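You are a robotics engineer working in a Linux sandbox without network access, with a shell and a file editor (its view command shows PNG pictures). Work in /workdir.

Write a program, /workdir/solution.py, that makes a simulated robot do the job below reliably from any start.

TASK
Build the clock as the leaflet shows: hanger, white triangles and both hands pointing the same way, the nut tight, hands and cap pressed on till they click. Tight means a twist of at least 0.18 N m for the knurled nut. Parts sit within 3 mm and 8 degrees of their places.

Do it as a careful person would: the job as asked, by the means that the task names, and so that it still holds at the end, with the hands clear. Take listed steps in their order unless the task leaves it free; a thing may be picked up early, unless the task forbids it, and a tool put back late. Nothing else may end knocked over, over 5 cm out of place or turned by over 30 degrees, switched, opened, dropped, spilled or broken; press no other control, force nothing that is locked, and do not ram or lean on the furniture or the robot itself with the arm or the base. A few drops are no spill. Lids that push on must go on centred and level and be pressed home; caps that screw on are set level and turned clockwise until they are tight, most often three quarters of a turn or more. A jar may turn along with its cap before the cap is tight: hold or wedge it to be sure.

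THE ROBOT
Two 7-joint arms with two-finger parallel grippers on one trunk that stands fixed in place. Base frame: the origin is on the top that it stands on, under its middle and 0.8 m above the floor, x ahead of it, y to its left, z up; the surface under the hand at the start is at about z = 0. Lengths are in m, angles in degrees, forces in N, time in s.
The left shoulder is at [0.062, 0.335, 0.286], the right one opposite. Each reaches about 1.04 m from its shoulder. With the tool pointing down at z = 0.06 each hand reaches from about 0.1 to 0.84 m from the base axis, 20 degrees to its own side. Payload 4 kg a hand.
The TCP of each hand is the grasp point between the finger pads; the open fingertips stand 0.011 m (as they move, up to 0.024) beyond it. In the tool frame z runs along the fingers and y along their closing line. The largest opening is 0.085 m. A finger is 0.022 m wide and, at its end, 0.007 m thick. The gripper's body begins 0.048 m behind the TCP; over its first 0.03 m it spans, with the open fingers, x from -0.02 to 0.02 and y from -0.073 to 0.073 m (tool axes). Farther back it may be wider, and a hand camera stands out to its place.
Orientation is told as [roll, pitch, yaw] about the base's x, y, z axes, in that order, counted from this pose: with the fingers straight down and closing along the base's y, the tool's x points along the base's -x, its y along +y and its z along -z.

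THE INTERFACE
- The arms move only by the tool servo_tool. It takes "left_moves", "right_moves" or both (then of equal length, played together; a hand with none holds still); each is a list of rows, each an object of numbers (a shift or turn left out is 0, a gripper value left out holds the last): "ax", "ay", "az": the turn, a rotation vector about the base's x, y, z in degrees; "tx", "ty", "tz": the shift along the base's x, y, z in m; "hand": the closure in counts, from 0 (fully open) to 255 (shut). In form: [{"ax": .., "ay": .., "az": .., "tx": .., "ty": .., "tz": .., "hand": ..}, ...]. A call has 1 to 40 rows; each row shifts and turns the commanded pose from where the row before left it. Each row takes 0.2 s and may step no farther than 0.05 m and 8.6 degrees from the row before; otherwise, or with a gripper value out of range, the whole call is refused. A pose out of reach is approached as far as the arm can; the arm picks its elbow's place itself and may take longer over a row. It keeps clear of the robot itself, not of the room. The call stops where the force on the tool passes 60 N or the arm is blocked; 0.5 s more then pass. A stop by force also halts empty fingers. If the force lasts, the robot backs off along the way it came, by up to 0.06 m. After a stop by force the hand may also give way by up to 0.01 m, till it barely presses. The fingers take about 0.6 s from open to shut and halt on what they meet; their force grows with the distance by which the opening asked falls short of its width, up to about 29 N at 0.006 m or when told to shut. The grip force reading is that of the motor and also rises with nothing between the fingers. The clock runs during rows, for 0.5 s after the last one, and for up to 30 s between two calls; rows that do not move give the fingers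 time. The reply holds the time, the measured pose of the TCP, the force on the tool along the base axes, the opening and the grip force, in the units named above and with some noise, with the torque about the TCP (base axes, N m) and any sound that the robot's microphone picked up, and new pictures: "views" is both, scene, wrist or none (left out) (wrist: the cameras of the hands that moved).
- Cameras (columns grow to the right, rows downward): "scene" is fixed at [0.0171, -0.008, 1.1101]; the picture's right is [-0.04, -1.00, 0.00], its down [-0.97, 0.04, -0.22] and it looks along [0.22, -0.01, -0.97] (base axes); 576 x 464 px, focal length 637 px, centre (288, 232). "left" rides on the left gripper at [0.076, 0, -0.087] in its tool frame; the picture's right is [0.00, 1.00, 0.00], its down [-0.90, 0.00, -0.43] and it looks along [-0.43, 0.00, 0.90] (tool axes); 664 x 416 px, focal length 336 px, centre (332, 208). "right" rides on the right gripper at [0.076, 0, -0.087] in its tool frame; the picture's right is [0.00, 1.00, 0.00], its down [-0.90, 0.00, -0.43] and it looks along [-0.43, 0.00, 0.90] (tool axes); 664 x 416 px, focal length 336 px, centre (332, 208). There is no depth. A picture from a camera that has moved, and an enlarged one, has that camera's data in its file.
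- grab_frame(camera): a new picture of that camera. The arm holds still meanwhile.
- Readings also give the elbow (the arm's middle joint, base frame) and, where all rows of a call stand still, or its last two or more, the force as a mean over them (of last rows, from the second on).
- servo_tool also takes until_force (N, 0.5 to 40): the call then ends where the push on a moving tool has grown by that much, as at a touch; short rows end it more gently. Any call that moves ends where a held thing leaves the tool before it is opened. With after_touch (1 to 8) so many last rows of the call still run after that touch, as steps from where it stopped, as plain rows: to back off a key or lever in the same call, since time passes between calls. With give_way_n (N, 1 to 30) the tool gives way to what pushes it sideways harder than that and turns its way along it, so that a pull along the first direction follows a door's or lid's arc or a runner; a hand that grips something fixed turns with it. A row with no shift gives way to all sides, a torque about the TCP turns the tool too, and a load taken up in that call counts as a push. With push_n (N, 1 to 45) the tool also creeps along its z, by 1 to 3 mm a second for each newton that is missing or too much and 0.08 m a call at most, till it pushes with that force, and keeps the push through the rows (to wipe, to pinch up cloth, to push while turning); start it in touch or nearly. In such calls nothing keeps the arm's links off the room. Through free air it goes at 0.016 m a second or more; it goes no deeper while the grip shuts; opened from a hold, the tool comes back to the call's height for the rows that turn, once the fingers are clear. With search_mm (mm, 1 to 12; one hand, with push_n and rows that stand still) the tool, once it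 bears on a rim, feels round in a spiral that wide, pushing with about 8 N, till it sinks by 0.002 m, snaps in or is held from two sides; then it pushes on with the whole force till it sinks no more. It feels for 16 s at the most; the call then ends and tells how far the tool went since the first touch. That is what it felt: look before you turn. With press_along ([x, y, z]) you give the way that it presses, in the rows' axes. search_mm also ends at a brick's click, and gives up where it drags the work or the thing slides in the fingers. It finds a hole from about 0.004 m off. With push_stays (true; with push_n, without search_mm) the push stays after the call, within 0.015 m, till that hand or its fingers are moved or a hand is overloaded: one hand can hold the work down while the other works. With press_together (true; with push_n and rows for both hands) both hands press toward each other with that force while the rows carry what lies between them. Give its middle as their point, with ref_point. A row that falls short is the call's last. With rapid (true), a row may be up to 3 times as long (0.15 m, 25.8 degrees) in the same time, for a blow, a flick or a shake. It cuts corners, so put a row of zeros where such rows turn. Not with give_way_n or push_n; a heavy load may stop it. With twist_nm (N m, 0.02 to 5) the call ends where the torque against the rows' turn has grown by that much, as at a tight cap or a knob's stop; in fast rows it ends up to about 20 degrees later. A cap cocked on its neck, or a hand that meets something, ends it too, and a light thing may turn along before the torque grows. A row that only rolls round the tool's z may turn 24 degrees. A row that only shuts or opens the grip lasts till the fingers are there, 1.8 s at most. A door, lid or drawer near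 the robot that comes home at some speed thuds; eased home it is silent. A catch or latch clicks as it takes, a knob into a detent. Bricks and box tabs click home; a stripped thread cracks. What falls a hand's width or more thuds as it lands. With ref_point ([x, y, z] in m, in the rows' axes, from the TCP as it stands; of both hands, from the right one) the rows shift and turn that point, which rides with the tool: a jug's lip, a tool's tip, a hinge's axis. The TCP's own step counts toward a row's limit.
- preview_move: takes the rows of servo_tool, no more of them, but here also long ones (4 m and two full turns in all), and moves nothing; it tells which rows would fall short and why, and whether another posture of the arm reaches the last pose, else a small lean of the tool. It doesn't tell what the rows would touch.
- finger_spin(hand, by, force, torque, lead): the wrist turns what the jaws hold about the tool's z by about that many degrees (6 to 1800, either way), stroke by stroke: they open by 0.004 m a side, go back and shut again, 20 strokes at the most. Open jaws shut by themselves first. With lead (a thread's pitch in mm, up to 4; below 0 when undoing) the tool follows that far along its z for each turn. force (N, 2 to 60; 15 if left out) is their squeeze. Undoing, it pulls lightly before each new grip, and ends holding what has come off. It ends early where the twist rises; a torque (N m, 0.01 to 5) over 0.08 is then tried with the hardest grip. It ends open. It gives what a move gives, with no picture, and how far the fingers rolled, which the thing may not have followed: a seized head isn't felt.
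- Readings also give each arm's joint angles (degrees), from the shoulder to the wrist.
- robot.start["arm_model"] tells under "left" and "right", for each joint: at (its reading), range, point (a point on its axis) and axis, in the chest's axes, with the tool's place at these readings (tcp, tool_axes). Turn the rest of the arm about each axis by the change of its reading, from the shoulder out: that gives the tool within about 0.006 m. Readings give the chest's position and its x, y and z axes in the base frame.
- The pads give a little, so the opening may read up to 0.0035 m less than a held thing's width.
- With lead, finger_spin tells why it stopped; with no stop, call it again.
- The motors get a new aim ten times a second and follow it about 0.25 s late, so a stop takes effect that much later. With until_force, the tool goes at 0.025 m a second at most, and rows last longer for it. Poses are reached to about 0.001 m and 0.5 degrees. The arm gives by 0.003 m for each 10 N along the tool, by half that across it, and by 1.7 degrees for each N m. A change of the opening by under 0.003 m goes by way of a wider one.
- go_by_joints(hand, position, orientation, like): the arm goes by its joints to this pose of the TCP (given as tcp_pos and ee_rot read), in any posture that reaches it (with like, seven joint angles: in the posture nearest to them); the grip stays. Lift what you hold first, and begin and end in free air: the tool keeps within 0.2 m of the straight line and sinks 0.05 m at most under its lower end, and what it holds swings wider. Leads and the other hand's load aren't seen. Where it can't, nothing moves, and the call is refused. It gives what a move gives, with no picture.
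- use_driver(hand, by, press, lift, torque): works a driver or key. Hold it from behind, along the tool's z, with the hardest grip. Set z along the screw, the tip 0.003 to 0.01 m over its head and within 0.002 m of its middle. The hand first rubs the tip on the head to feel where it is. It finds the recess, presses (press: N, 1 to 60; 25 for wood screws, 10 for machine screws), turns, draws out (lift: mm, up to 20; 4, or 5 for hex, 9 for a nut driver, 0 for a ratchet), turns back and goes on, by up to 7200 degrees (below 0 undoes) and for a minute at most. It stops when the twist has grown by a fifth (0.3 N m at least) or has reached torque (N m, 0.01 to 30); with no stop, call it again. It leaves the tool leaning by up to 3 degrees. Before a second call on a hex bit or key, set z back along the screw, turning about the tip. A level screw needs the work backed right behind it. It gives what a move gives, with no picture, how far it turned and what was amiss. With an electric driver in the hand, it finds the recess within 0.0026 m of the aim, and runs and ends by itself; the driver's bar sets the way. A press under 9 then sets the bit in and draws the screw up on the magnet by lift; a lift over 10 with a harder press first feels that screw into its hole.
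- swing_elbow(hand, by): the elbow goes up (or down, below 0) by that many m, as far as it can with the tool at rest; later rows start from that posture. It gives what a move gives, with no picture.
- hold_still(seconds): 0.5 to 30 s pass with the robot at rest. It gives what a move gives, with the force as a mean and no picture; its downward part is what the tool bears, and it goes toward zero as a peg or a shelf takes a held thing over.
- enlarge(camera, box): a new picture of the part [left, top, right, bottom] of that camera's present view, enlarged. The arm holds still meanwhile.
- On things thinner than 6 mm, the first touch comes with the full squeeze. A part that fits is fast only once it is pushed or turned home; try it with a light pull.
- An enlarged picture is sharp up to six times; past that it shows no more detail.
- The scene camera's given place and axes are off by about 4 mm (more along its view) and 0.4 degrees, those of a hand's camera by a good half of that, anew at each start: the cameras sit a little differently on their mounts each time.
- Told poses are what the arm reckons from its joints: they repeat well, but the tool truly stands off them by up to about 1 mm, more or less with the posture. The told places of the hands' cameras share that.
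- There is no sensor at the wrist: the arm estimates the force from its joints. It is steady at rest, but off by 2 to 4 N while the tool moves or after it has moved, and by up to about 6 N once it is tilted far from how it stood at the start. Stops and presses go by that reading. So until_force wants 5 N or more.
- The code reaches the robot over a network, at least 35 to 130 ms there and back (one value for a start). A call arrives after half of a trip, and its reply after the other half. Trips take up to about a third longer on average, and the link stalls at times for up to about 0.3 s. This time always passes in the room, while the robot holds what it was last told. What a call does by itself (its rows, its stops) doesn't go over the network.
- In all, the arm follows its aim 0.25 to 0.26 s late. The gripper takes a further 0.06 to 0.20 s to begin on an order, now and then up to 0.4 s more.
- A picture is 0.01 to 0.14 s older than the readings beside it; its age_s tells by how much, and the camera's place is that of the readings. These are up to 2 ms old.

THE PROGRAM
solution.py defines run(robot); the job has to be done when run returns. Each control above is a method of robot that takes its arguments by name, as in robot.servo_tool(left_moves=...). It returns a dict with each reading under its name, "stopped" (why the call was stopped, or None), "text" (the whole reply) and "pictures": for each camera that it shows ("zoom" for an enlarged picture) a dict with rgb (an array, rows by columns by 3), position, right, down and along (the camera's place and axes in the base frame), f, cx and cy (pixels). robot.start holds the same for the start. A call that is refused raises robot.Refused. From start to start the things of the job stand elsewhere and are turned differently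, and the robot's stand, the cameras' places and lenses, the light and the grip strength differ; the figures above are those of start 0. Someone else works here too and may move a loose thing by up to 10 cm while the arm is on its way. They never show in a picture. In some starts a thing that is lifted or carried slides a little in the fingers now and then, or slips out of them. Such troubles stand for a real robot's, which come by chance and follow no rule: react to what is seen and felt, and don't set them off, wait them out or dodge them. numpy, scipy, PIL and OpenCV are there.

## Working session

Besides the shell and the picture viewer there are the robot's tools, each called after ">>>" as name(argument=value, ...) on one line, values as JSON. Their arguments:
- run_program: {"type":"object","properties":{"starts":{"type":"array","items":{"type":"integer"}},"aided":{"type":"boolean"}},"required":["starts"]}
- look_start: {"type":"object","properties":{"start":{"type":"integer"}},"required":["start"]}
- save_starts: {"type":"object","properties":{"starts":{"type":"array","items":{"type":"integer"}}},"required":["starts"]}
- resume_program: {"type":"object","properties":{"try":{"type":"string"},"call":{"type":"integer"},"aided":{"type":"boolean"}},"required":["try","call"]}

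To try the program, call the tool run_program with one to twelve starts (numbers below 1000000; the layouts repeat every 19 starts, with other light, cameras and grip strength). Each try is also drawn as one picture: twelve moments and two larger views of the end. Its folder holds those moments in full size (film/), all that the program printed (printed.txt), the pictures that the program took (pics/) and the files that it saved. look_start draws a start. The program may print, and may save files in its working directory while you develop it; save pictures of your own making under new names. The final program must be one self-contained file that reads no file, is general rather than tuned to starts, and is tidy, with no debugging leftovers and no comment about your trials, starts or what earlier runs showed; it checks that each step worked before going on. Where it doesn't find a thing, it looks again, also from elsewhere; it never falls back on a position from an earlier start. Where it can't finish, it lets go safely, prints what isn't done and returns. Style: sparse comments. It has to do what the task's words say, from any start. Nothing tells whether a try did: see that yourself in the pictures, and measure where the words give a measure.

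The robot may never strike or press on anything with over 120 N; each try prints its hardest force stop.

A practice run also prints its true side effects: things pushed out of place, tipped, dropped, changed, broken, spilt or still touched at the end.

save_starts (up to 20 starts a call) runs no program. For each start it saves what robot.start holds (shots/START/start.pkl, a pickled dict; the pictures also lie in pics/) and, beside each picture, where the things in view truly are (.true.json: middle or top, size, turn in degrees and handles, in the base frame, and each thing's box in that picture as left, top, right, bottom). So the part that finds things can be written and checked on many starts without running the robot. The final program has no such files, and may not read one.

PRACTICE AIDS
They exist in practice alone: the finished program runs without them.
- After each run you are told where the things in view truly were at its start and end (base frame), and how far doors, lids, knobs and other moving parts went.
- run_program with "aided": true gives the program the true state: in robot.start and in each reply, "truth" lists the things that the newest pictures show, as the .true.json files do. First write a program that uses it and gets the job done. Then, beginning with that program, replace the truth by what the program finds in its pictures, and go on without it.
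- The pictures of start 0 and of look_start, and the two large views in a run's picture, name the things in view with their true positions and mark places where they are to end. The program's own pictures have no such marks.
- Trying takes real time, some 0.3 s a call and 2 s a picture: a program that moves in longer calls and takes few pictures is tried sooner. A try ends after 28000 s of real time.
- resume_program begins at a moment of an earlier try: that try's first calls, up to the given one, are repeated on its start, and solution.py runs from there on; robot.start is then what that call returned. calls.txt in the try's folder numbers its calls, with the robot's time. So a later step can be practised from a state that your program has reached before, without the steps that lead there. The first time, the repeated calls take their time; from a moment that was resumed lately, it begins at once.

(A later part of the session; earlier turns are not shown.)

```bash
cd /workdir; cat src/a_base.py src/b_fit.py
```

```text
"""Builds the poured-paint clock of the leaflet with two arms and their hand cameras."""
import copy
import math
import re
from collections import namedtuple
from contextlib import suppress
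from dataclasses import dataclass, field
from functools import cache, cached_property

import cv2
import numpy as np
from scipy import ndimage
from scipy.optimize import least_squares
from scipy.spatial.transform import Rotation

X, Y, Z = np.eye(3)
DOWN = np.diag([-1.0, 1.0, -1.0])


class Failed(Exception):
    """A step could not be done."""


# ---------------------------------------------------------------- geometry

def vec(*values):
    return np.array(values, float)


def norm(v):
    return float(np.linalg.norm(v))


def unit(v):
    return v / max(norm(v), 1e-12)


def wrap(degrees):
    return (degrees + 180) % 360 - 180


def turn(axis, degrees=1.0):
    return cv2.Rodrigues(np.asarray(axis, float) * math.radians(degrees))[0]


def turn_between(R0, R1):
    return Rotation.from_matrix(R1 @ R0.T).as_rotvec(degrees=True)


def heading(v):
    return math.degrees(math.atan2(v[1], v[0]))


def angle(u, v):
    return math.degrees(math.atan2(norm(np.cross(u, v)), u @ v))


def align(u, v):
    """The shortest turn that takes direction u to direction v."""
    axis = np.cross(u, v)
    return turn(unit(axis) if norm(axis) > 1e-9 else X, angle(u, v))


def tool(yaw, lean=0.0):
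    """Fingers down. A positive lean tips the tool about its closing line so that its camera rises."""
    return turn(Z, yaw) @ turn(Y, lean) @ DOWN


def angles_of(R):
    return Rotation.from_matrix(R @ DOWN).as_euler('xyz', degrees=True).tolist()


def at_height(p, z):
    return vec(p[0], p[1], z)


def tip_length(gap):
    """How far the fingertips stand beyond the TCP."""
    return float(np.interp(gap, [0, .015, .022, .035, .045, .065, .085],
                           [.0235, .0239, .0237, .0227, .0213, .0172, .0105]))


def counts(gap):
    return round(float(np.interp(gap, [0, .0045, .0154, .0221, .032, .0451, .0653, .0851],
                                 [255, 240, 210, 190, 160, 120, 60, 0])))



# ---------------------------------------------------------------- shapes, and finding them in pictures

@dataclass
class Pose:
    p: np.ndarray
    R: np.ndarray = field(default_factory=lambda: np.eye(3))

    axis = property(lambda self: self.R[:, 2])
    tilt = property(lambda self: angle(self.axis, Z))
    yaw = property(lambda self: heading(self.R[:, 0]))

    def __call__(self, points):
        return points @ self.R.T + self.p

    def __matmul__(self, other):
        return Pose(self(other.p), self.R @ other.R)

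    def local(self, points):
        return (points - self.p) @ self.R

    def inverse(self):
        return Pose(-self.p @ self.R, self.R.T)

    def upright(self):
        return Pose(self.p, align(self.axis, Z) @ self.R)


def oval(a, b, centre=(0, 0), n=28):
    t = np.linspace(0, 2 * np.pi, n, endpoint=False)
    return np.c_[a * np.cos(t), b * np.sin(t)] + centre


def outline(corners, z, facing=None, step=1.5):
    """Edge samples along a counter-clockwise polygon (mm), as rows of place, span and two face normals."""
    corners = np.c_[corners, np.full(len(corners), z)]
    rows = []
    for a, b in zip(corners, np.roll(corners, -1, 0)):
        n = max(1, round(norm(b - a) / step))
        side = np.cross(unit(b - a), Z)
        faces = (Z, Z) if facing is None else (facing * Z, side)
        rows += [np.r_[(a + (b - a) * (i + .5) / n) / 1000, (b - a) / n / 1000, *faces] for i in range(n)]
    return np.array(rows)


def plate(corners, bottom, top, step=1.5):
    return np.r_[outline(corners, top, 1, step), outline(corners, bottom, -1, step)]


class Shape:
    """A turned body, given as (radius, height) in mm from the bottom up, with a bore and flat outlines."""

    def __init__(self, profile=(), bore=0.0, outlines=(), rims=None):
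        self.profile, self.bore = np.array(profile, float).reshape(-1, 2) / 1000, bore / 1000
        self.lines = np.concatenate([np.zeros((0, 12)), *outlines])
        rims = list(profile if rims is None else rims)
        rims += [(bore, profile[0][1]), (bore, profile[-1][1])] if bore else []
        self.rims = np.concatenate([np.zeros((0, 12))] + [
            outline(oval(r, r, n=max(14, round(4 * r))) / math.cos(math.pi / max(14, round(4 * r))), z, step=9)
            for r, z in rims if r > 0])

    def body(self):
        alone = copy.copy(self)
        alone.lines = self.lines[:0]
        return alone

    def edges(self, eye):
        """Places and spans of the edges that an eye at this place, in the shape's own axes, can see."""
        to_eye = eye - self.lines[:, :3]
        facing = np.maximum(np.sum(to_eye * self.lines[:, 6:9], 1), np.sum(to_eye * self.lines[:, 9:], 1)) > 0
        rows = [self.lines[facing, :6], self.rims[:, :6]]
        if not len(self.profile):
            return rows[0][:, :3], rows[0][:, 3:]
        far = max(norm(eye[:2]), 1e-6)
        for (r0, z0), (r1, z1) in zip(self.profile, self.profile[1:]):
            cosine = (r0 + (eye[2] - z0) * (r1 - r0) / max(z1 - z0, 1e-9)) / far
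            if z1 > z0 and abs(cosine) < 1:
                n = max(1, round((z1 - z0) / .0015))
                for a in math.atan2(eye[1], eye[0]) + vec(1, -1) * math.acos(cosine):
                    low, high = (vec(r * math.cos(a), r * math.sin(a), z) for r, z in ((r0, z0), (r1, z1)))
                    span = (high - low) / n
                    rows.append(np.c_[low + np.outer(np.arange(n) + .5, span), np.tile(span, (n, 1))])
        rows = np.concatenate(rows)
        ways = eye - rows[:, :3]
        ways /= np.linalg.norm(ways, axis=1, keepdims=True)
        steps = rows[:, None, :3] + ways[:, None] * MARCH[:, None]
        r, (radii, heights) = np.hypot(steps[..., 0], steps[..., 1]), self.profile.T
        outer = np.minimum(np.interp(steps[..., 2] - 6e-5, heights, radii, 0, 0),
                           np.interp(steps[..., 2] + 6e-5, heights, radii, 0, 0))
        seen = ~((r < outer - 6e-5) & (r > self.bore + 6e-5)).any(1)
        return rows[seen, :3], rows[seen, 3:]


MARCH = np.geomspace(.0003, .05, 26)


class View:
    """A picture and its camera; mount is how the camera sits off its told place, in its own axes."""

    def __init__(self, picture, mount, ground=None):
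        self.rgb, self.ground = picture['rgb'], ground
        self.f, self.centre = picture['f'], vec(picture['cx'], picture['cy']) - .5
        self.told = Pose(np.array(picture['position']), np.array([picture[k] for k in ('right', 'down', 'along')]).T)
        self.hidden = np.zeros(self.rgb.shape[:2], np.uint8)
        self.set_mount(mount)

    def set_mount(self, mount):
        self.camera = self.told @ Pose(mount[:3], turn(mount[3:]))

    def project(self, points):
        local = self.camera.local(points)
        return self.centre + self.f * local[..., :2] / np.maximum(local[..., 2:], 1e-3)

    def on_level(self, pixels, z):
        flat = (pixels - self.centre) / self.f
        rays = np.concatenate([flat, np.ones_like(flat[..., :1])], -1) @ self.camera.R.T
        return self.camera.p + rays * (z - self.camera.p[2]) / np.minimum(rays[..., 2:], -.05)

    def scale(self, p):
        """Pixels to the metre at a place."""
        return self.f / max(self.camera.local(p)[2], .01)

    def shows(self, pixels, margin=3):
        h, w = self.hidden.shape
        u, v = np.clip(pixels, 0, (w - 1, h - 1)).astype(int).T
        return (u >= margin) & (u < w - margin) & (v >= margin) & (v < h - margin) & (self.hidden[v, u] == 0)

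    def hull(self, points):
        return cv2.convexHull(np.clip(self.project(points), -9999, 9999).astype(np.int32))

    def hide(self, points):
        cv2.fillConvexPoly(self.hidden, self.hull(points), 1)

    @cached_property
    def tones(self):
        """Colours on a scale where an edge in shadow counts nearly as much as one in light."""
        return cv2.GaussianBlur(np.log(self.rgb.astype(np.float32) + 40), (0, 0), 1.0)

    @cached_property
    def tint(self):
        """How much redder and bluer than green each pixel is."""
        logs = np.log(cv2.GaussianBlur(self.rgb.astype(np.float32), (0, 0), .8) + 12)
        return logs[..., ::2] - logs[..., 1:2]

    @cached_property
    def table_tint(self):
        some = self.tint[:260:4, ::4].reshape(-1, 2)
        warmth = some[:, 0] - some[:, 1]
        return np.median(some[warmth > np.percentile(warmth, 70) - .15], 0)

    @cached_property
    def colours(self):
        red, blue = np.moveaxis(self.tint - (self.table_tint if self.ground is None else self.ground), -1, 0)
        light = self.rgb[..., 1] / np.median(self.rgb[:260:4, ::4, 1])
        grey = (blue - red > .22) & (blue < .5) & (red < .02) & (red > -.3)
        return {'white': grey & (light > 1.05), 'grey': grey & (light > .5),
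                'gold': (blue < -.16) & (red < .22) & (red > -.2) & (red + .35 * blue < 0),
                'orange': (red > .17) & (blue < .02) & (red - blue > .28),
                'red': (red > .4) & (blue > -.1) & (blue < .35), 'dark': grey,
                'table': (np.abs(red) < .11) & (np.abs(blue + .02) < .14) & (light > .3)}

    def sample(self, image, pixels):
        pixels = pixels.astype(np.float32)
        return cv2.remap(image, pixels[..., 0], pixels[..., 1], cv2.INTER_LINEAR, borderMode=cv2.BORDER_REPLICATE)

    def trace(self, shape, pose):
        """The shape's edges in this picture: its points, their pixels, directions and lengths in mm."""
        points, spans = shape.edges(pose.local(self.camera.p))
        pixels = self.project(pose(points))
        ways = self.project(pose(points + spans)) - pixels
        lengths = np.maximum(np.linalg.norm(ways, axis=1), 1e-6)
        return points, pixels, ways / lengths[:, None], 1000 * lengths / self.scale(pose.p)

    def match(self, shape, pose, reach):
        """For each edge point the likeliest edge of the picture within reach pixels."""
        points, pixels, ways, lengths = self.trace(shape, pose)
        keep = self.shows(pixels)
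        if keep.sum() < 8:
            return None
        points, pixels, ways, lengths = points[keep], pixels[keep], ways[keep], lengths[keep]
        normals = ways[:, ::-1] * (1, -1)
        offsets = np.arange(-math.ceil(reach) - 2, math.ceil(reach) + 3)
        across = pixels[:, None] + normals[:, None] * offsets[:, None]
        strips = [self.sample(self.tones, across + ways[:, None] * k) for k in (-2, 0, 2)]
        mean = sum(strips) / 3
        slope = np.linalg.norm(mean[:, 2:] - mean[:, :-2], axis=2) / 2
        sideways = np.linalg.norm(strips[2] - strips[0], axis=2)[:, 1:-1] / 4
        before, here, after = slope[:, :-2], slope[:, 1:-1], slope[:, 2:]
        clear = np.maximum(here - 1.5 * sideways[:, 1:-1], 0) * (here >= np.maximum(before, after))
        at = offsets[2:-2] + np.clip((before - after) / np.minimum(2 * (before + after - 2 * here), -1e-9), -.5, .5)
        best = np.arange(len(points)), np.argmax(np.sqrt(clear) * np.exp(-(at / reach) ** 2), 1)
        strength = clear[best] ** 2 / (clear[best] ** 2 + FAINT_EDGE ** 2)
        return Match(points, normals, pixels + normals * at[best][:, None], at[best], strength, lengths)

    def directions(self, shrink):
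        """A shrunken picture of edge strength times (cos, sin) of twice the edge's angle."""
        small = cv2.resize(self.tones, None, fx=shrink, fy=shrink, interpolation=cv2.INTER_AREA)
        gx, gy = (cv2.Sobel(small, -1, dx, 1 - dx) / 8 for dx in (1, 0))
        doubled = np.dstack([(gx * gx - gy * gy).sum(2), (2 * gx * gy).sum(2)])
        doubled /= (gx * gx + gy * gy).sum(2)[..., None] + (2 * FAINT_EDGE) ** 2
        doubled[cv2.resize(self.hidden, small.shape[1::-1], interpolation=cv2.INTER_NEAREST) > 0] = 0
        return cv2.GaussianBlur(doubled, (0, 0), .8)


FAINT_EDGE = .008
Match = namedtuple('Match', 'points normals targets offsets strength lengths')


@dataclass
class Fit:
    pose: Pose
    support: float = 0.0
    gain: float = -1e3


def sweep(view, shape, poses, radius, grain=.0005, within=None):
    """Slides each pose over the picture, by up to radius; returns (score, pose) at the best shift of each."""
    shrink = min(1.0, 1 / (grain * view.scale(poses[0].p)))
    field_ = view.directions(shrink)
    if within is not None:
        near = cv2.resize(within.astype(np.float32), field_.shape[1::-1], interpolation=cv2.INTER_AREA)
        field_ *= .2 + .8 * cv2.dilate(near, np.ones((7, 7), np.uint8))[..., None]
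    n = math.ceil(radius * view.scale(poses[0].p) * shrink)
    pad = n + 300
    field_ = cv2.copyMakeBorder(field_, pad, pad, pad, pad, cv2.BORDER_CONSTANT)
    found = []
    for pose in poses:
        _, pixels, ways, lengths = view.trace(shape, pose)
        cells = np.round((pixels + .5) * shrink - .5).astype(int) + pad
        keep = np.all((cells >= n) & (cells < np.array(field_.shape[1::-1]) - n), 1)
        if not keep.any():
            continue
        cells, (wx, wy), lengths = cells[keep], ways[keep].T, lengths[keep]
        low, high = cells.min(0), cells.max(0) + 1
        stencil = np.zeros((*(high - low)[::-1], 2), np.float32)
        np.add.at(stencil, tuple((cells - low).T[::-1]), np.c_[wy * wy - wx * wx, -2 * wx * wy] * lengths[:, None])
        scores = cv2.matchTemplate(field_[low[1] - n:high[1] + n, low[0] - n:high[0] + n], stencil, cv2.TM_CCORR)
        _, score, _, at = cv2.minMaxLoc(scores)
        shift = (np.array(at) - n) / shrink
        moved = view.on_level(view.project(pose.p) + shift, pose.p[2]) if radius else pose.p
        found.append((score - .25 * lengths.sum(), Pose(moved, pose.R)))
    return sorted(found, key=lambda f: -f[0])


def refine(views, shape, pose, leeway, reaches=(1.5, 1.0, .6, .4, .25, .25), frame=np.eye(3)):
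    """Pulls the shape onto the pictures' edges. leeway: how free it is along (mm) and about (degrees) frame's axes."""
    spread = np.maximum(leeway, 1e-4) * np.repeat([.001, math.pi / 180], 3)
    basis = np.kron(np.eye(2), frame) * spread
    total = np.zeros(6)
    for reach in reaches:
        rows, errors, weights = [], [], []
        for view in views:
            pixels = max(2.0, reach * view.scale(pose.p) / 1000)
            m = view.match(shape, pose, pixels)
            if m is None:
                continue
            local = view.camera.local(pose(m.points))
            pull = np.c_[m.normals, -np.sum(m.normals * local[:, :2], 1) / local[:, 2]] * view.f / local[:, 2:]
            pull = pull @ view.camera.R.T
            rows.append(np.c_[pull, np.cross(pose(m.points) - pose.p, pull)] @ basis / pixels)
            errors.append(m.offsets / pixels)
            weights.append(m.strength * m.lengths)
        if not rows:
            return Fit(pose)
        J, e, w = map(np.concatenate, (rows, errors, weights))
        step = np.zeros(6)
        for _ in range(4):
            weighted = J.T * (w / (1 + (2.5 * (e - J @ step)) ** 2) ** 2)
            step = np.linalg.solve(weighted @ J + np.eye(6), weighted @ e - total)
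        total += step
        move = basis @ step
        pose = Pose(pose.p + move[:3], turn(np.degrees(move[3:])) @ pose.R)
    return rate(views, shape, pose)


def rate(views, shape, pose):
    """support: the share of the shape's edges that the pictures bear out; gain: their length, less the rest."""
    borne = length = 0.0
    for view in views:
        pixels = max(1.5, .00025 * view.scale(pose.p))
        m = view.match(shape, pose, pixels)
        if m is not None:
            borne += np.sum(m.strength * np.exp(-(m.offsets / pixels) ** 4) * m.lengths)
            length += m.lengths.sum()
    return Fit(pose, borne / length, borne - .4 * length) if length else Fit(pose)


def calibrate(views, shape, poses):
    """The camera's mount, and the upright shape's pose, that make the views agree. poses: its fit in each view."""
    matches = [view.match(shape, pose, 2.5) for view, pose in zip(views, poses)]
    start = Pose(at_height(np.mean([pose.p for pose in poses], 0), MOVEMENT_TOP), poses[0].upright().R)
    units = vec(.002, .002, .007, .2, .2, .2)

    def placed(x):
        return Pose(start.p + vec(x[6], x[7], 0) / 100, turn(Z, 5 * x[8]) @ start.R)

    def errors(x):
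        found = [x]
        for view, m, sag in zip(views, matches, x[9:].reshape(-1, 3)):
            view.set_mount(x[:6] * units)
            across = np.sum((view.project(placed(x)(m.points) + sag * .0001) - m.targets) * m.normals, 1)
            found.append(across * m.strength * .5 / (1 + m.offsets ** 2))
        return np.concatenate(found)

    x = least_squares(errors, np.zeros(9 + 3 * len(views)), method='lm').x
    errors(x)
    return x[:6] * units, placed(x)
```

```bash
cd /workdir; cat src/b_kit.py src/c_arm.py
```

```text
# ---------------------------------------------------------------- the kit

BOARD_TOP, BLOCK_TOP, MOVEMENT_TOP, FACE_BOTTOM, FACE_TOP = .009, .017, .053, .059, .065
BUSH_TOP, HOUR_SHAFT_TOP, SHAFT_TOP = .0773, .089, .103


@dataclass(eq=False)
class Kind:
    """A sort of part. Its origin is the bottom of its axis, and a blade or strap runs along its x."""
    name: str
    shape: Shape
    colours: tuple
    area: tuple  # of its patch of colour, mm2
    width: float
    height: float
    grip: tuple  # the heights between which the pads can take it
    tips: float  # the height that the fingertips go down to
    length: float = 0.0
    two_sided: bool = False
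    squeeze: float = .007
    bore: Shape = None

    middle = property(lambda self: self.height / 2 * Z)
    thin = property(lambda self: self.height < .005)
    size = property(lambda self: max(self.width / 2, self.height / 2, self.length))

    @cached_property
    def points(self):
        turned = [np.c_[oval(r, r, n=12), np.full(12, z)] for r, z in self.shape.profile]
        flat = self.shape.lines[::4, :3]
        return np.concatenate([*turned, flat, flat * (1, 1, 0)])


def clock_hand(bore, root, knee, wide, tip):
    blade = plate([(0, -root), (knee, -wide), (tip, 0), (knee, wide), (0, root)], 0, 2)
    return Shape([(7.35, 0), (7.5, 9.5), (7.2, 10)], bore, [blade], rims=[(7.35, 0), (7.35, 10)])


HANGER = Kind('hanger', Shape(outlines=[outline([(-11.7, -11.8), (57.7, -11.8), (57.7, 11.8), (-11.7, 11.8)], 2),
                                        outline(oval(4.75, 4.75), 2), outline(oval(5.3, 5.3, (46, 0)), 2)]),
              ('grey',), (700, 2300), .024, .002, (0, .002), -.002, .058, True, bore=Shape([(11.7, 0), (11.7, 2)], 4.75, rims=[]))
RUBBER = Kind('rubber washer', Shape([(16.85, 0), (16.85, 4)], 4.6),
              ('red',), (350, 1400), .034, .004, (0, .004), -.0005, 0, True, .0045,
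              Shape([(16.85, 0), (16.85, 4)], 4.6, rims=[]))
STEEL = Kind('steel washer', Shape([(10.7, 0), (10.7, 2)], rims=[(10.7, 2), (4.8, 2)]),
             ('grey',), (130, 600), .022, .002, (0, .002), -.003, 0, True, .004)
NUT = Kind('knurled nut', Shape([(12.55, 0), (12.7, 9)], 4.45),
           ('gold', 'white'), (60, 1000), .025, .009, (0, .009), .0015, two_sided=True)
STUD = Kind('stud', Shape([(1.5, 0), (2.5, 2), (2.5, 6), (7, 6), (7, 14.6), (5.6, 16)]),
            ('grey', 'white'), (70, 420), .014, .016, (.006, .0146), .0075)
HOUR = Kind('hour hand', clock_hand(3.1, 2.05, 26.8, 5.9, 38),
            ('orange',), (70, 800), .015, .01, (0, .01), .003, .038)
MINUTE = Kind('minute hand', clock_hand(2, 2.8, 42, 4, 60),
              ('grey', 'white'), (110, 900), .015, .01, (0, .01), .003, .06)
CAP = Kind('cap', Shape([(6.5, 0), (6.5, 8), (5.2, 9.6), (3, 10.6), (0, 11)], rims=[(6.5, 0), (2, 0), (6.5, 5.1), (6.5, 8)]),
           ('gold',), (35, 330), .013, .011, (0, .008), .0015)
LOOSE = {NUT: 1, STUD: 4, HOUR: 1, MINUTE: 1, CAP: 1}

SHAFT = [(4, 0), (4, 24.3), (2.8, 24.3), (2.8, 34.9), (2.1, 36), (1.6, 36), (1.6, 48.9), (.9, 50)]
MOVEMENT = Shape(SHAFT, outlines=[outline([(11.2, y - 5.05), (25.2, y), (11.2, y + 5.05)], .2) for y in (-19.6, 19.6)])
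STUD_HOLES = [vec(.058, 0, 0), vec(0, -.088, 0), vec(-.058, 0, 0), vec(0, .088, 0)]
HOLE = Shape(outlines=[outline(oval(2.8, 2.8, n=20), 6)])
FACE = Shape(outlines=[outline(oval(72, 105, n=96), 4, step=5), outline([(30, -8.2), (48.5, 0), (30, 8.2)], 6.2)]
             + [outline(oval(2.8, 2.8, hole[:2] * 1000, 12), 6) for hole in STUD_HOLES])


def face_patch(hole):
    """The stud hole and the nearest stretch of the face's rim, with the hole as origin."""
    rim = outline(oval(72, 105, -1000 * hole[:2], 320), 4)
    return Shape(outlines=[rim[np.linalg.norm(rim[:, :2], axis=1) < .028], HOLE.lines, HOLE.lines])


def shaft_above(level, hub=False):
    """What still shows of the shaft when parts are stacked on it up to a height."""
    cut = (level - MOVEMENT_TOP) * 1000
    rest = [(r, z) for r, z in SHAFT if z > cut]
    return Shape([(rest[0][0], cut)] + rest, outlines=[outline(oval(7.35, 7.35), cut)] * hub, rims=rest)


def painted(view, kind):
    return np.any([view.colours[c] for c in kind.colours], 0)


def blobs(view, colours, area, extent, level, alone=0.0):
    """Places of the patches of a colour whose area (mm2) and extent (m) lie within bounds.
    alone: the share of a patch's surroundings that must be bare wood."""
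    found = []
    for colour in colours:
        mask = (view.colours[colour] & (view.hidden == 0)).astype(np.uint8)
        mask = cv2.morphologyEx(mask, cv2.MORPH_OPEN, np.ones((2, 2), np.uint8))
        _, _, stats, centres = cv2.connectedComponentsWithStats(mask)
        for (_, _, w, h, count), centre in zip(stats[1:], centres[1:]):
            p = view.on_level(centre, level)
            scale = view.scale(p)
            if area[0] < count * (1000 / scale) ** 2 < area[1] and extent[0] < max(w, h) / scale < extent[1]:
                ring = oval(.6 * w + .012 * scale, .6 * h + .012 * scale, centre)
                ring = ring[view.shows(ring)].astype(int)
                bare = view.colours['table'][ring[:, 1], ring[:, 0]].sum() / max(len(ring), 1)
                if bare >= alone:
                    found.append((-bare, len(found), p))
    return [p for *_, p in sorted(found)]


def leanings(kind):
    tilts = {0: 1, 22: 6, 45: 10}
    if not kind.thin:
        tilts.update({68: 12, 90: 12})
    if not kind.two_sided:
        tilts.update({135: 8, 180: 1})
    return [turn(turn(Z, 360 * i / n) @ Y, tilt) for tilt, n in tilts.items() for i in range(n)]


FREE = (8, 8, 8, 20, 20, 10)


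def identify(view, kind, middle, radius, last=None):
    """The best pose of a part whose middle, or hub, lies within radius of a place; last is how it lay before."""
    within, shape = painted(view, kind), kind.shape
    if kind is HANGER:
        flat = [Pose(middle, turn(Z, a)) for a in range(0, 360, 6)]
        sloping = [Pose(middle, turn(Z, a) @ turn(axis, 25)) for a in range(0, 360, 8) for axis in (X, -X, Y, -Y)]
        starts = [pose for poses in (flat, sloping) for _, pose in sweep(view, shape, poses, radius, .001, within)[:3]]
    else:
        poses = [Pose(middle - R @ kind.middle, R) for R in leanings(kind)]
        starts = [pose for _, pose in sweep(view, shape.body(), poses[:1], radius, within=within)
                  + sweep(view, shape.body(), poses[1:], radius, within=within)[:5]]
        if kind.length:
            hubs = starts[:1] + [refine([view], shape.body(), pose, FREE).pose for pose in starts[1:4]]
            hubs += [hub @ Pose(kind.height * Z, turn(X, 180)) for hub in hubs]
            spun = [sweep(view, shape, [hub @ Pose(0 * Z, turn(Z, a)) for a in range(0, 360, 5)], .002, .0009, within)
                    for hub in hubs]
            starts = [pose for s in spun for _, pose in s[:1]]
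    if last:
        starts += [pose for _, pose in sweep(view, shape, [last], .004, within=within)]
    reaches = (2.5, 2, 1.5, 1, .6, .4, .25, .25) if kind.length else (1.2, .8, .6, .4, .25, .25)
    fits = [refine([view], shape, pose, FREE, reaches) for pose in starts]
    flat_bonus = .4 if kind is STEEL else .15
    best = max(fits, key=lambda fit: fit.gain + flat_bonus * abs(fit.gain) * (not 10 < fit.pose.tilt < 170),
               default=Fit(Pose(middle)))
    on_edge = kind.thin and 55 < best.pose.tilt < 125
    return best if suits_colour(view, kind, best.pose) and not on_edge else Fit(best.pose)


def triangulate(view, earlier, shape, fit):
    """Settles how far off a tilted part is with the help of an earlier picture, unless the part has moved since."""
    ray = unit(fit.pose.p - view.camera.p)
    poses = [Pose(fit.pose.p + by * ray, fit.pose.R) for by in np.arange(-.02, .021, .002)]
    fits = [refine([view, earlier], shape, start, FREE, (2, 1.5, 1, .6, .4, .25, .25))
            for _, start in sweep(earlier, shape, poses, .001)[:3]]
    both = max(fits, key=lambda f: f.gain, default=Fit(fit.pose))
    here = rate([view], shape, both.pose)
    return here if both.support > .55 and here.support > .9 * fit.support else fit


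def suits_colour(view, kind, pose):
    r = .38 * kind.width
    pixels = view.project(pose(np.c_[oval(r, r), np.full(28, .7 * kind.height)]))
    pixels = pixels[view.shows(pixels)]
    return len(pixels) > 6 and view.sample(painted(view, kind).astype(np.float32), pixels[None]).mean() > .4

# ---------------------------------------------------------------- the arms

class Link:
    """The line to the robot; keeps the newest readings."""

    def __init__(self, robot):
        self.robot = robot
        self.readings = dict(robot.start)
        self.sounds = []

    def call(self, name, **arguments):
        reply = getattr(self.robot, name)(**arguments)
        if name != 'preview_move':
            self.readings.update(reply)
            self.sounds += re.findall(r'heard: ([^;\n]*)', reply['text'])
            if reply['stopped']: print('   stop', name, reply['stopped'][:110])  #dbg
        return reply

    def move_together(self, targets, step=.04, **options):
        """Straight lines for one or both arms; targets maps each arm to its place and orientation."""
        shifts = {arm: np.r_[p - arm.aim, turn_between(arm.aim_R, R)] for arm, (p, R) in targets.items()}
        for arm in targets:
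            arm.parked = False
        n = max(max(math.ceil(norm(s[:3]) / step), math.ceil(norm(s[3:]) / 8), 1) for s in shifts.values())
        for first in range(0, n, 39):
            count = min(39, n - first)
            still = [{}] if first + count == n and not options else []
            reply = self.call('servo_tool', **options, **{
                arm.name + '_moves': [row(s / n)] * count + still for arm, s in shifts.items()})
            if reply['stopped'] or 'out of reach' in reply['text']:
                if not reply['stopped']: print('   OOR', re.findall(r'.{0,70}out of reach.{0,200}', reply['text']), [a.q for a in targets])  #dbg
                for arm, s in shifts.items():
                    way = unit(s[:3])
                    on_line = "row's line" in (reply['stopped'] or '')
                    arm.aim = arm.aim + way * (way @ (arm.p - arm.aim)) if on_line else arm.p
                    arm.aim_R = arm.aim_R if on_line and norm(s[3:]) < .1 else arm.R
                return False, reply
        for arm, (p, R) in targets.items():
            arm.aim, arm.aim_R = np.array(p, float), R
        return True, reply


def row(shift):
    return dict(zip(('tx', 'ty', 'tz', 'ax', 'ay', 'az'), map(float, shift)))


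class Arm:
    def __init__(self, link, name):
        self.link, self.name = link, name
        self.side = 1 if name == 'left' else -1
        model = link.readings['arm_model'][name]
        chest = np.array(link.readings['chest position'])
        self.at, self.range = np.array(model['at']), np.array(model['range'])
        self.points = np.array(model['point']) + chest
        self.axes = np.array([unit(np.array(a)) for a in model['axis']])
        self.tcp, self.tool_axes = np.array(model['tcp']) + chest, np.array(model['tool_axes']).T
        _, self.upright, joints, axes = self.forward(np.zeros(7))
        self.signs = np.sign([a[1 if i % 2 else 2] for i, a in enumerate(axes)])
        self.shoulder = at_height(joints[0], joints[1][2])
        self.lengths = np.diff([*joints[1::2, 2], self.forward(np.zeros(7))[0][2]])
        self.mount, self.ground = np.zeros(6), None
        self.load, self.holding, self.least_gap = np.zeros((0, 3)), None, 0
        self.parked = False
        self.sync()
        self.lens = View(link.readings['pictures'][name], self.mount)
        self.brackets = [self.pose.inverse() @ self.lens.told]

    p = property(lambda self: np.array(self.reading('tcp_pos')))
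    q = property(lambda self: np.array(self.reading('joint angles')))
    gap = property(lambda self: self.reading('finger_gap'))
    force = property(lambda self: np.array(self.reading('ft_force')))
    R = property(lambda self: Rotation.from_euler('xyz', self.reading('ee_rot'), degrees=True).as_matrix() @ DOWN)
    pose = property(lambda self: Pose(self.p, self.R))

    @property
    def bracket(self):
        """The camera's told pose in the tool's axes. The first sample is taken before the arm has come to rest."""
        samples = self.brackets[1:] or self.brackets
        return Pose(np.mean([b.p for b in samples], 0), Rotation.from_matrix([b.R for b in samples]).mean().as_matrix())

    def reading(self, key):
        return self.link.readings[f'{self.name}_{key}']

    def sync(self):
        self.aim, self.aim_R = self.p, self.R

    def trim(self):
        """In free air: takes the aim to be near where the tool is, so that the next move makes up for the error."""
        self.aim = self.aim + .7 * (self.p - self.aim)

    def forward(self, q):
        R, t, joints, axes = np.eye(3), np.zeros(3), [], []
        for point, axis, change in zip(self.points, self.axes, q - self.at):
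            joints.append(R @ point + t)
            axes.append(R @ axis)
            step = turn(axis, change)
            R, t = R @ step, t + R @ (point - step @ point)
        return R @ self.tcp + t, R @ self.tool_axes, np.array(joints), np.array(axes)

    def postures(self, p, R, swivels=(0, 20, -20, 45, -45)):
        """Joint angles that reach a pose, as (strain, angles), the easiest first."""
        upper, fore, hand = self.lengths
        wrist = p - hand * R[:, 2] - self.shoulder
        n, far = unit(wrist), norm(wrist)
        if not .2 < far < .71:
            return []
        along = (upper ** 2 - fore ** 2 + far ** 2) / (2 * far)
        found = []
        for swivel in swivels:
            elbow = n * along + turn(n, swivel) @ unit(Z - n * n[2]) * math.sqrt(upper ** 2 - along ** 2)
            s = 1 if elbow[:2] @ wrist[:2] >= 0 else -1
            a = [heading(s * elbow), s * angle(Z, elbow)]
            F = turn(Z, a[0]) @ turn(Y, a[1])
            forearm = F.T @ (wrist - elbow)
            a += [heading(forearm), angle(Z, forearm)]
            M = (F @ turn(Z, a[2]) @ turn(Y, a[3])).T @ R @ self.upright.T
            s = 1 if M[0, 2] >= -.3 * abs(M[1, 2]) else -1
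            a += [heading(s * M[:, 2]), s * angle(Z, M[:, 2]), heading(s * M[2] * [-1, 1, 1])]
            q = self.signs * a
            room = np.minimum(q - self.range[:, 0], self.range[:, 1] - q)
            if room.min() > 3:
                strain = abs(swivel) / 40 + np.sum(np.maximum(0, 20 - room)) / 20 + max(0, 18 - abs(q[5])) / 12
                found.append((strain, q))
        return sorted(found, key=lambda f: f[0])

    def line(self, p, R=None, step=.04, **options):
        R = self.aim_R if R is None else R
        return self.link.move_together({self: (p, R)}, step, **options)[0]

    def shift(self, by, **options):
        return self.line(self.aim + by, **options)

    def follow(self, poses):
        """Runs through the poses without stopping."""
        rows, p, R = [], self.aim, self.aim_R
        for pose in poses:
            shift = np.r_[pose.p - p, turn_between(R, pose.R)]
            n = max(math.ceil(norm(shift[:3]) / .04), math.ceil(norm(shift[3:]) / 8), 1)
            rows += [row(shift / n)] * n
            p, R = pose.p, pose.R
        self.parked = False
        for first in range(0, len(rows), 40):
            reply = self.link.call('servo_tool', **{self.name + '_moves': rows[first:first + 40]})
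            if reply['stopped'] or 'out of reach' in reply['text']:
                print('   follow', re.findall(r'.{60}out of reach.{100}', reply['text']))  #dbg
                self.sync()
                return False
        self.aim, self.aim_R = p, R
        return True

    def can_follow(self, poses):
        poses = [Pose(self.aim, self.aim_R)] + poses[::-math.ceil(len(poses) / 40)][::-1]
        rows = [row(np.r_[b.p - a.p, turn_between(a.R, b.R)]) for a, b in zip(poses, poses[1:])]
        try:
            text = self.link.call('preview_move', **{self.name + '_moves': rows})['text']
        except self.link.robot.Refused:
            print('   preview refused', sys.exc_info()[1])  #dbg
            return False
        if 'fall short' in text: print('   short', len(rows), text[:260])  #dbg
        return 'fall short' not in text

    def can_go(self, p):
        return self.can_follow([Pose(p, self.aim_R)])

    def swing(self, p, R, q):
        try:
            reply = self.link.call('go_by_joints', hand=self.name, position=list(map(float, p)),
                                   orientation=angles_of(R), like=list(map(float, q)))
        except self.link.robot.Refused:
            print('   refused', sys.exc_info()[1])  #dbg
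            return False
        self.parked = False
        if reply['stopped'] or norm(self.p - p) > .004:
            self.sync()
            return False
        self.aim, self.aim_R = np.array(p, float), R
        return True

    def set_gap(self, gap):
        self.link.call('servo_tool', **{self.name + '_moves': [{'hand': counts(gap)}]})

    def touch_down(self, by, force=6, expected=math.inf, step=.002):
        """Moves on until something is met; True if it was. The force estimate wanders,
        so a touch short of the expected way counts only when it is felt twice at one place."""
        start, end, reached = self.aim, self.aim + by, -1
        for _ in range(4):
            if self.line(end, step=step, until_force=force):
                return False
            before, reached = reached, (self.p - start) @ unit(by)
            if reached > min(expected, norm(by) - .001) or reached < before + .0007:
                break
        return True

    def stir_down(self, depth, radius, force=6):
        """Sinks slowly while circling, so that a part resting on a rim finds its way in; False if it was held up."""
        turns = max(2, round(depth / .001))
        t = np.linspace(0, 1, min(6 * turns, 39) + 1)
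        r = radius * np.minimum(1, np.minimum(t, 1 - t) * turns * 2)
        path = np.c_[r * np.cos(2 * np.pi * turns * t), r * np.sin(2 * np.pi * turns * t), -depth * t]
        rows = [row(shift) for shift in np.diff(path, axis=0)]
        stopped = self.link.call('servo_tool', until_force=force, **{self.name + '_moves': rows})['stopped']
        self.aim = self.p if stopped else self.aim - depth * Z
        return not stopped

    def look(self, at=None, span=.06):
        """A picture from the hand's camera; given a place, enlarged to show about span metres round it."""
        if at is None:
            picture = self.link.call('grab_frame', camera=self.name)['pictures'][self.name]
        else:
            wide = self.lens
            wide.told = self.pose @ self.bracket
            wide.set_mount(self.mount)
            size = vec(*wide.hidden.shape[::-1])
            half = size / 2 / np.clip(size[1] / (span * wide.scale(at)), 1, 6)
            middle = np.clip(wide.project(at), half, size - half)
            box = [float(v) for v in (*(middle - half), *(middle + half))]
            picture = self.link.call('enlarge', camera=self.name, box=box)['pictures']['zoom']
        view = View(picture, self.mount, self.ground)
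        settled = view.told @ self.bracket.inverse()
        self.link.readings[self.name + '_tcp_pos'] = settled.p
        self.link.readings[self.name + '_ee_rot'] = angles_of(settled.R)
        return view


def creep(targets, way=-Z, steps=(.006, .003, 0)):
    """Brings each arm to its pose in short steps along a way, taking out the error as it goes; False if held up."""
    for back in steps:
        aims = {arm: (pose.p - way * back, pose.R) for arm, pose in targets.items()}
        if not next(iter(targets)).link.move_together(aims)[0] or any((arm.aim - arm.p) @ way > .0022 for arm in targets):
            print('   creep held', back, [(arm.aim - arm.p) * 1e3 for arm in targets], [arm.force for arm in targets])  #dbg
            return False
        for arm in targets:
            arm.trim()
    return True


def taper(x0, x1, inner, outer0, outer1, near, far, step):
    """Points on a box that widens in y from near to far, which count back from the fingertips."""
    ticks = [np.linspace(0, 1, math.ceil(size / step) + 1) for size in (x1 - x0, outer1 - inner, far - near)]
    grid = np.stack(np.meshgrid(*ticks), -1).reshape(-1, 3)
    u, v, w = grid[(grid % 1 == 0).any(1)].T
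    return np.c_[x0 + u * (x1 - x0), inner + v * (outer0 + w * (outer1 - outer0) - inner), -near - w * (far - near)]


@cache
def finger_links(gap):
    g = gap / 2
    links = [taper(-.011, .011, g, g + .007, g + .007, 0, .019, .006),
             taper(-.0135, .0135, g, g + .007, g + .02, .019, .038, .009),
             taper(-.0135, .0135, g, g + .02, g + .032, .038, .048, .012),
             taper(-.0135, .0135, g, g + .032, g + .036, .048, .064, .012),
             taper(-.0195, .0195, g + .002, g + .011, g + .014, .0405, .064, .008)]
    return [link * (1, side, 1) + tip_length(gap) * Z for link in links for side in (1, -1)]


@cache
def gripper(gap):
    """Points on the hand, its camera and its wrist in the tool's axes, and the room that each should have."""
    body = [taper(x0, x1, -y, y, y, near, far, far / 7) + tip_length(gap) * Z for x0, x1, y, near, far in (
        (-.0195, .0195, .066, .066, .1), (-.0375, .0375, .05, .1, .15), (.035, .095, .03, .095, .135),
        (-.042, .042, .042, .15, .33))]
    points = np.concatenate(finger_links(gap) + body)
    return points, np.interp(tip_length(gap) - points[:, 2], (0, .05, .2), (.0007, .002, .012))
```

```bash
cd /workdir; cat src/d_bench.py
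```

```text
# ---------------------------------------------------------------- what stands on the bench

@dataclass
class Solid:
    """A box, or if round an upright oval cylinder."""
    pose: Pose
    half: np.ndarray
    round: bool = False

    def distance(self, points):
        local = np.abs(self.pose.local(points))
        over = local - self.half
        if self.round:
            k, slope = (np.hypot(*(local[:, :2] / self.half[:2] ** n).T) + 1e-9 for n in (1, 2))
            over = np.c_[k * (k - 1) / slope, over[:, 2]]
        return np.linalg.norm(np.maximum(over, 0), axis=1) + np.minimum(over.max(1), 0)


def block(frame, x, y, half_x, half_y, bottom, top, round=False):
    return Solid(frame @ Pose(vec(x, y, (bottom + top) / 2)), vec(half_x, half_y, (top - bottom) / 2), round)


def distance(solids, points):
    return np.min([s.distance(points) for s in solids] + [np.ones(len(points))], 0)


BASE = Pose(np.zeros(3))
TABLE = block(BASE, 0, 0, 2, 2, -1, 0)
MAST = [block(BASE, 0, 0, .053, .053, 0, .09, True), block(BASE, -.01, 0, .087, .036, .075, .11),
        block(BASE, .012, 0, .035, .035, 0, 1.2, True)]
BODY = MAST + [block(BASE, .06, y, .066, .066, 0, .6, True) for y in (-.33, .33)]


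@dataclass(eq=False)
class Part:
    kind: Kind
    pose: Pose
    support: float = 1.0
    placed: bool = False
    first_view: View = None

    middle = property(lambda self: self.pose(self.kind.middle))
    trust = property(lambda self: self.support - .15 * (10 < self.pose.tilt < 170) + self.placed)

    def solids(self):
        kind, spare = self.kind, .001 if self.placed else .003
        r = kind.width / 2 + spare
        solids = [block(self.pose, 0, 0, r, r, 0, kind.height, True)]
        if kind.length:
            solids.append(block(self.pose, kind.length / 2, 0, kind.length / 2, .012 if kind is HANGER else .006, 0, .002))
        return solids


class Clutter:
    """Cups, pots and tools beside the board: space is free where some picture shows bare table behind it."""
    CORNER, CELL, SIZE = vec(.14, -.6, .004), .006, (76, 200, 16)

    def __init__(self):
        self.seen, self.free = np.zeros((2, *self.SIZE), bool)
        self.room = np.ones(self.SIZE, np.float32)

    def carve(self, view, board):
        cells = self.CORNER + self.CELL * np.moveaxis(np.indices(self.SIZE), 0, -1).reshape(-1, 3)
        bare = cv2.morphologyEx(view.colours['table'].astype(np.uint8), cv2.MORPH_OPEN, np.ones((3, 3), np.uint8))
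        bare = cv2.morphologyEx(bare, cv2.MORPH_CLOSE, cv2.getStructuringElement(cv2.MORPH_ELLIPSE, (19, 19)))
        pixels = view.project(cells)
        x, y, _ = board.pose.local(cells).T
        shown = view.shows(pixels) & (board.distance(cells * (1, 1, 0)) > .004) & ((x < 0) | (np.abs(y) > .24))
        u, v = pixels[shown].astype(int).T
        self.seen.flat[shown] = True
        self.free.flat[np.flatnonzero(shown)[bare[v, u] > 0]] = True
        solid = np.logical_and.accumulate(self.seen & ~self.free, 2)
        self.room = (ndimage.distance_transform_edt(~solid) * self.CELL).astype(np.float32)

    def distance(self, points):
        cells = (points - self.CORNER) / self.CELL
        inside = np.clip(cells, 0, np.array(self.SIZE) - 1)
        return self.room[tuple(np.round(inside).astype(int).T)] + self.CELL * np.linalg.norm(cells - inside, axis=1)


class Bench:
    """The kit's board and all that is known to lie about; frame is the foot of the movement's shaft."""

    def __init__(self, frame):
        self.frame = frame
        self.face = frame @ Pose(vec(.065, .2, FACE_BOTTOM))
        self.clutter = Clutter()
        self.parts = [Part(kind, frame @ Pose(vec(x, y, BLOCK_TOP), turn(Z, 90)))
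                      for kind, x, y in ((HANGER, .118, -.058), (RUBBER, -.118, .08), (STEEL, -.118, .015))]

    board = property(lambda self: block(self.frame, 0, .05, .155, .26, -.01, BOARD_TOP))

    def seat(self, z):
        return self.frame @ Pose(z * Z)

    def floors(self):
        """Surfaces whose height is known well, so that fingertips may come close."""
        return [TABLE, self.board] + [block(self.frame, *b, 0, BLOCK_TOP) for b in (
            (.118, -.035, .007, .03), (-.118, .08, .012, .014), (-.118, .015, .007, .013))]

    def fixtures(self, face=None):
        f, face = self.frame, face or self.face
        return [block(f, 0, 0, .041, .063, 0, MOVEMENT_TOP), block(f, 0, 0, .004, .004, 0, .103, True),
                *(block(f, .0235, y, .0045, .0015, 0, .057) for y in (-.014, .014)),
                *(block(f, 0, y, .041, .006, 0, FACE_BOTTOM) for y in (-.057, .057)),
                *(block(f, x, -.175, .008, .008, 0, .019, True) for x in (-.06, -.01, .04, .09)),
                block(f, .065, .2, .028, .048, 0, FACE_BOTTOM), block(face, 0, 0, .072, .105, 0, .006, True)]

    def things(self, but=None, face=None):
        leaflet = block(self.frame @ Pose(vec(.16, .06, 0), turn(Y, 23)), .08, 0, .08, .22, 0, .295)
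        return [*self.fixtures(face), leaflet, *BODY, *(s for part in self.parts if part is not but for s in part.solids())]

    def levels(self):
        """Heights at which something flat could lie, each with the solid that it would lie on."""
        stacked = [s for part in self.parts if part.placed for s in part.solids()]
        return [(s.pose.p[2] + s.half[2], s) for s in self.floors() + self.fixtures() + stacked]

    def bears(self, solid, kind, pose):
        """Whether a part could lie flat on the solid at this pose, clear of all that stands higher."""
        feet = pose(np.array([kind.middle, kind.middle + kind.length / 2 * X]))
        higher = [s for s in self.floors() + self.fixtures() if s.pose.p[2] + s.half[2] > feet[0, 2] and s.half[0] > .005]
        return (solid.distance(feet - kind.middle).min() < .003
                and distance(higher, pose(kind.points) * (1, 1, 0) + feet[0, 2] * Z).min() > -.003)

    def on_shaft(self, p):
        return norm((p - self.frame.p)[:2]) < .008

    def loose(self, kind):
        return [part for part in self.parts if part.kind is kind and not part.placed]

    def could_lie_at(self, p):
        x, y, _ = self.frame.local(p)
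        return -.04 < p[0] and abs(p[1]) < .52 and x < (.175 if abs(y - .06) < .21 else .24)

    def could_rest(self, part):
        """Whether a part seen at this pose would lie on something, and not inside it."""
        points = part.pose(part.kind.points)
        if part.kind.thin:
            points = points[points[:, 2] > points[:, 2].mean() - .001]
        room = distance(self.floors() + self.things(part), points).min()
        return distance(self.floors() + self.fixtures() + MAST, part.middle[None])[0] > -.0045 and room < .006

    def free_spots(self, size):
        """Level places with room round them, clear of the face both before and after it is fitted."""
        spots = self.frame(np.array([(x, y, BOARD_TOP) for x in np.arange(-.12, .121, .02)
                                     for y in np.arange(-.18, .281, .02)]))
        solids = self.things() + self.floors()[2:] + [block(pose, 0, 0, .085, .118, -.1, .1, True)
                                                      for pose in (self.seat(0), self.face)]
        room = distance(solids, spots + .005 * Z)
        return [(spot, r) for spot, r in zip(spots, room) if r > size]


# ---------------------------------------------------------------- choosing a grip

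@dataclass
class Grasp:
    arm: Arm
    pose: Pose
    opening: float
    direct: bool
    cost: float

    def back(self, by):
        return self.pose.p - by * self.pose.R[:, 2]

    @property
    def hover(self):
        return self.back(float(np.clip((.115 - self.pose.p[2]) / -self.pose.R[2, 2], .09, .18)))


def effort(arm, p, R):
    """The cost of bringing an arm to a pose, and the joint angles there."""
    options = [(strain + np.abs(q - arm.q)[:6].max() / 200 + abs(q[6] - arm.q[6]) / 500, q)
               for strain, q in arm.postures(p, R)]
    return min(options, key=lambda o: o[0], default=(math.inf, None))


def crowding(bench, solids, pose, opening, spared):
    """The cost of having the hand at a pose: infinite if it would touch a known thing, high if near the clutter."""
    points, room = gripper(opening)
    points, spare = pose(points), 1
    for solid in solids:
        spare = min(spare, (solid.distance(points) - room).min())
        if spare < -.002:
            return math.inf
    if (distance(bench.floors(), points) - room).min() < 0:
        return math.inf
    away = np.linalg.norm(points - spared, axis=1) > .022
    clutter = (bench.clutter.distance(points) - room)[away].min()
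    return np.interp(spare, (-.002, -.0002, 0, .002, .01), (16, 9, 2.2, .8, 0)) + 6 * np.clip(1 - clutter / .012, 0, 1.5)


def plan_grasp(bench, arms, part, goal=None, shunned=(), face=None, present=None):
    """The best way to take a part. A direct grip runs along its axis, fit for assembly; any other is for moving it.
    present: a grasp that a hand already stands ready for."""
    kind, pose = part.kind, part.pose
    centre = pose(vec(.004 * (kind is HANGER), 0, np.mean(kind.grip)))
    solids = sorted((s.distance(centre[None])[0], i, s) for i, s in enumerate(bench.things(part, face)))
    solids = [s for far, _, s in solids if far < (.36 if s.pose.p[2] > .04 else .12)]
    ways = []
    for spin in range(0, 360, 180 if kind is HANGER else 10):
        leans = range(-165, 181, 15) if spin % 20 == 0 or pose.tilt > 10 else ()
        for lean, roll in [(a, b) for a in (0, 9, -9) for b in (0, 5, -5)] + [(a, 0) for a in leans if a]:
            R = pose.R @ tool(spin, lean) @ turn(X, roll)
            slant, askew = angle(-R[:, 2], Z), abs(R[2, 1])
            cost = slant / 60 + 3 * askew + abs(math.sin(math.radians(spin))) * bool(kind.length)
            cost += .6 * (kind in (HOUR, MINUTE) and not 90 < spin < 270)
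            cost += abs(lean) / 12 if abs(lean) < 10 else 4 + max(abs(lean) - 60, 0) / 20 + abs(lean) / 100
            cost += abs(roll) / 8 + .6 * (present is not None and norm(turn_between(present.pose.R, R)) > 4)
            if slant <= 71 and askew < (.8 if abs(lean) < 10 else .3):
                ways.append((cost, spin, abs(lean) < 10, R))
    failures = {arm: [g.pose.R for g in shunned if g.arm is arm and norm(g.pose.p - centre) < .045] for arm in arms}
    best = None
    for cost, spin, direct, R in sorted(ways, key=lambda w: w[0]):
        if best and cost > best.cost:
            break
        able = [arm for arm in arms if all(norm(turn_between(R, bad)) > 25 for bad in failures[arm])
                and arm.postures(centre - .02 * R[:, 2], R)
                and (not (direct and goal and kind.length) or arm.postures(goal.p + .03 * Z, goal.R @ tool(spin)))]
        grip = able and fit_fingers(bench, solids, kind, centre, R, direct)
        if not grip:
            continue
        extra, tool_pose, opening = grip
        hidden = distance(solids, np.linspace(centre + .01 * Z, tool_pose(vec(.076, 0, -.13)), 30)).min() < 0
        for arm in able:
            grasp = Grasp(arm, tool_pose, opening, direct, cost + extra + 2 * hidden + len(failures[arm]))
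            grasp.cost += effort(arm, grasp.hover, R)[0] + .4 * arm.parked + max(-.8 * arm.side * centre[1], 0)
            if grasp.cost < (best.cost if best else math.inf):
                best = grasp
    return best


def fit_fingers(bench, solids, kind, centre, R, direct):
    """Where on the pads the part should lie so that the hand clears everything: a cost, the tool's pose, the opening."""
    way_out = np.linspace(centre + .012 * Z, centre - .07 * R[:, 2], 8)
    if not bench.on_shaft(centre) and distance(solids, way_out).min() < min(kind.width / 2, .007):
        return None
    deepest = np.mean(kind.grip) - kind.tips if direct else .005
    shallowest = deepest - min(.0035, kind.grip[1] - kind.tips - .0011) if direct else .0015
    floors, best = bench.floors(), None
    for extra, spare in ((0, .013), (.7, .007)):
        opening = round(kind.width + spare, 4)
        corners = np.array([(x, side * (gap / 2 + y), tip_length(gap)) for x in np.linspace(-.011, .011, 9)
                            for side in (1, -1) for y in (0, .007) for gap in (kind.width, opening)])
        for x in (0, .003, -.003, .006, -.006) + (.0085, -.0085) * (not direct):
            if best and best[0] < extra + abs(x) * 130:
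                continue
            poses = [(h, Pose(centre - R @ vec(x, 0, tip_length(kind.width) - h), R))
                     for h in np.linspace(deepest, shallowest, 5)]
            poses = [(h, pose) for h, pose in poses if distance(floors, pose(corners)).min() > .0007]
            for h, pose in poses[::2] if direct else poses[:1]:
                crowded = crowding(bench, solids, pose, opening, centre)
                cost = extra + abs(x) * 130 + (deepest - h) * (900 if kind is STEEL else 250) + crowded
                if cost < (best[0] if best else math.inf):
                    best = cost, pose, opening
                if crowded < 3:
                    break
    return best


def plan_set_down(bench, arm, kind, held, tried):
    """The tool's pose for letting go of a part on a free spot, as near to upright as the hand can turn it."""
    opening = round(kind.width + .008, 4)
    points = gripper(opening)[0]
    stable = (0, 47, 90) if kind is STUD else (0, 90)
    ways = []
    for lean in np.arange(-44, 68, .5):
        R = tool(0, lean)
        tilt = angle(R @ held.axis, Z)
        foot, hand = (held(kind.points) @ R[2]).min(), ((points @ R[2]) - gripper(opening)[1]).min()
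        drop = max(0, foot - hand)
        tipping = kind is STUD and tilt < 20
        ways.append((tilt / 45 + min(abs(tilt - s) for s in stable) / 10 + drop / (.0005 if tipping else .004),
                     lean, min(foot, hand)))
    _, lean, low = min(ways)
    options = []
    for spot, room in bench.free_spots(.02):
        for yaw in range(0, 360, 30):
            R = tool(yaw, lean)
            p = at_height(spot - R @ held(kind.middle), spot[2] - low)
            cost = norm(p - arm.p) * 3 + 40 * max(0, .05 - room) + angle(R[:, 0], arm.R[:, 0]) / 200
            options.append((cost + sum(norm(p - q) < .04 for q in tried), p, R))
    solids, best = bench.things(), (math.inf, None)
    for cost, p, R in sorted(options, key=lambda o: o[0]):
        if cost > best[0]:
            break
        part = Pose(p, R)(held(kind.points))
        on_board = bench.board.distance(part * (1, 1, 0) + (BOARD_TOP - .008) * Z).max() < -.005
        if on_board and distance(solids + bench.floors()[2:], part).min() > .008 and arm.postures(p, R):
            cost += effort(arm, p + .1 * Z, R)[0] + crowding(bench, solids, Pose(p + .001 * Z, R), opening, p)
            best = min(best, (cost, Pose(p, R)), key=lambda b: b[0])
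    return best[1]
```

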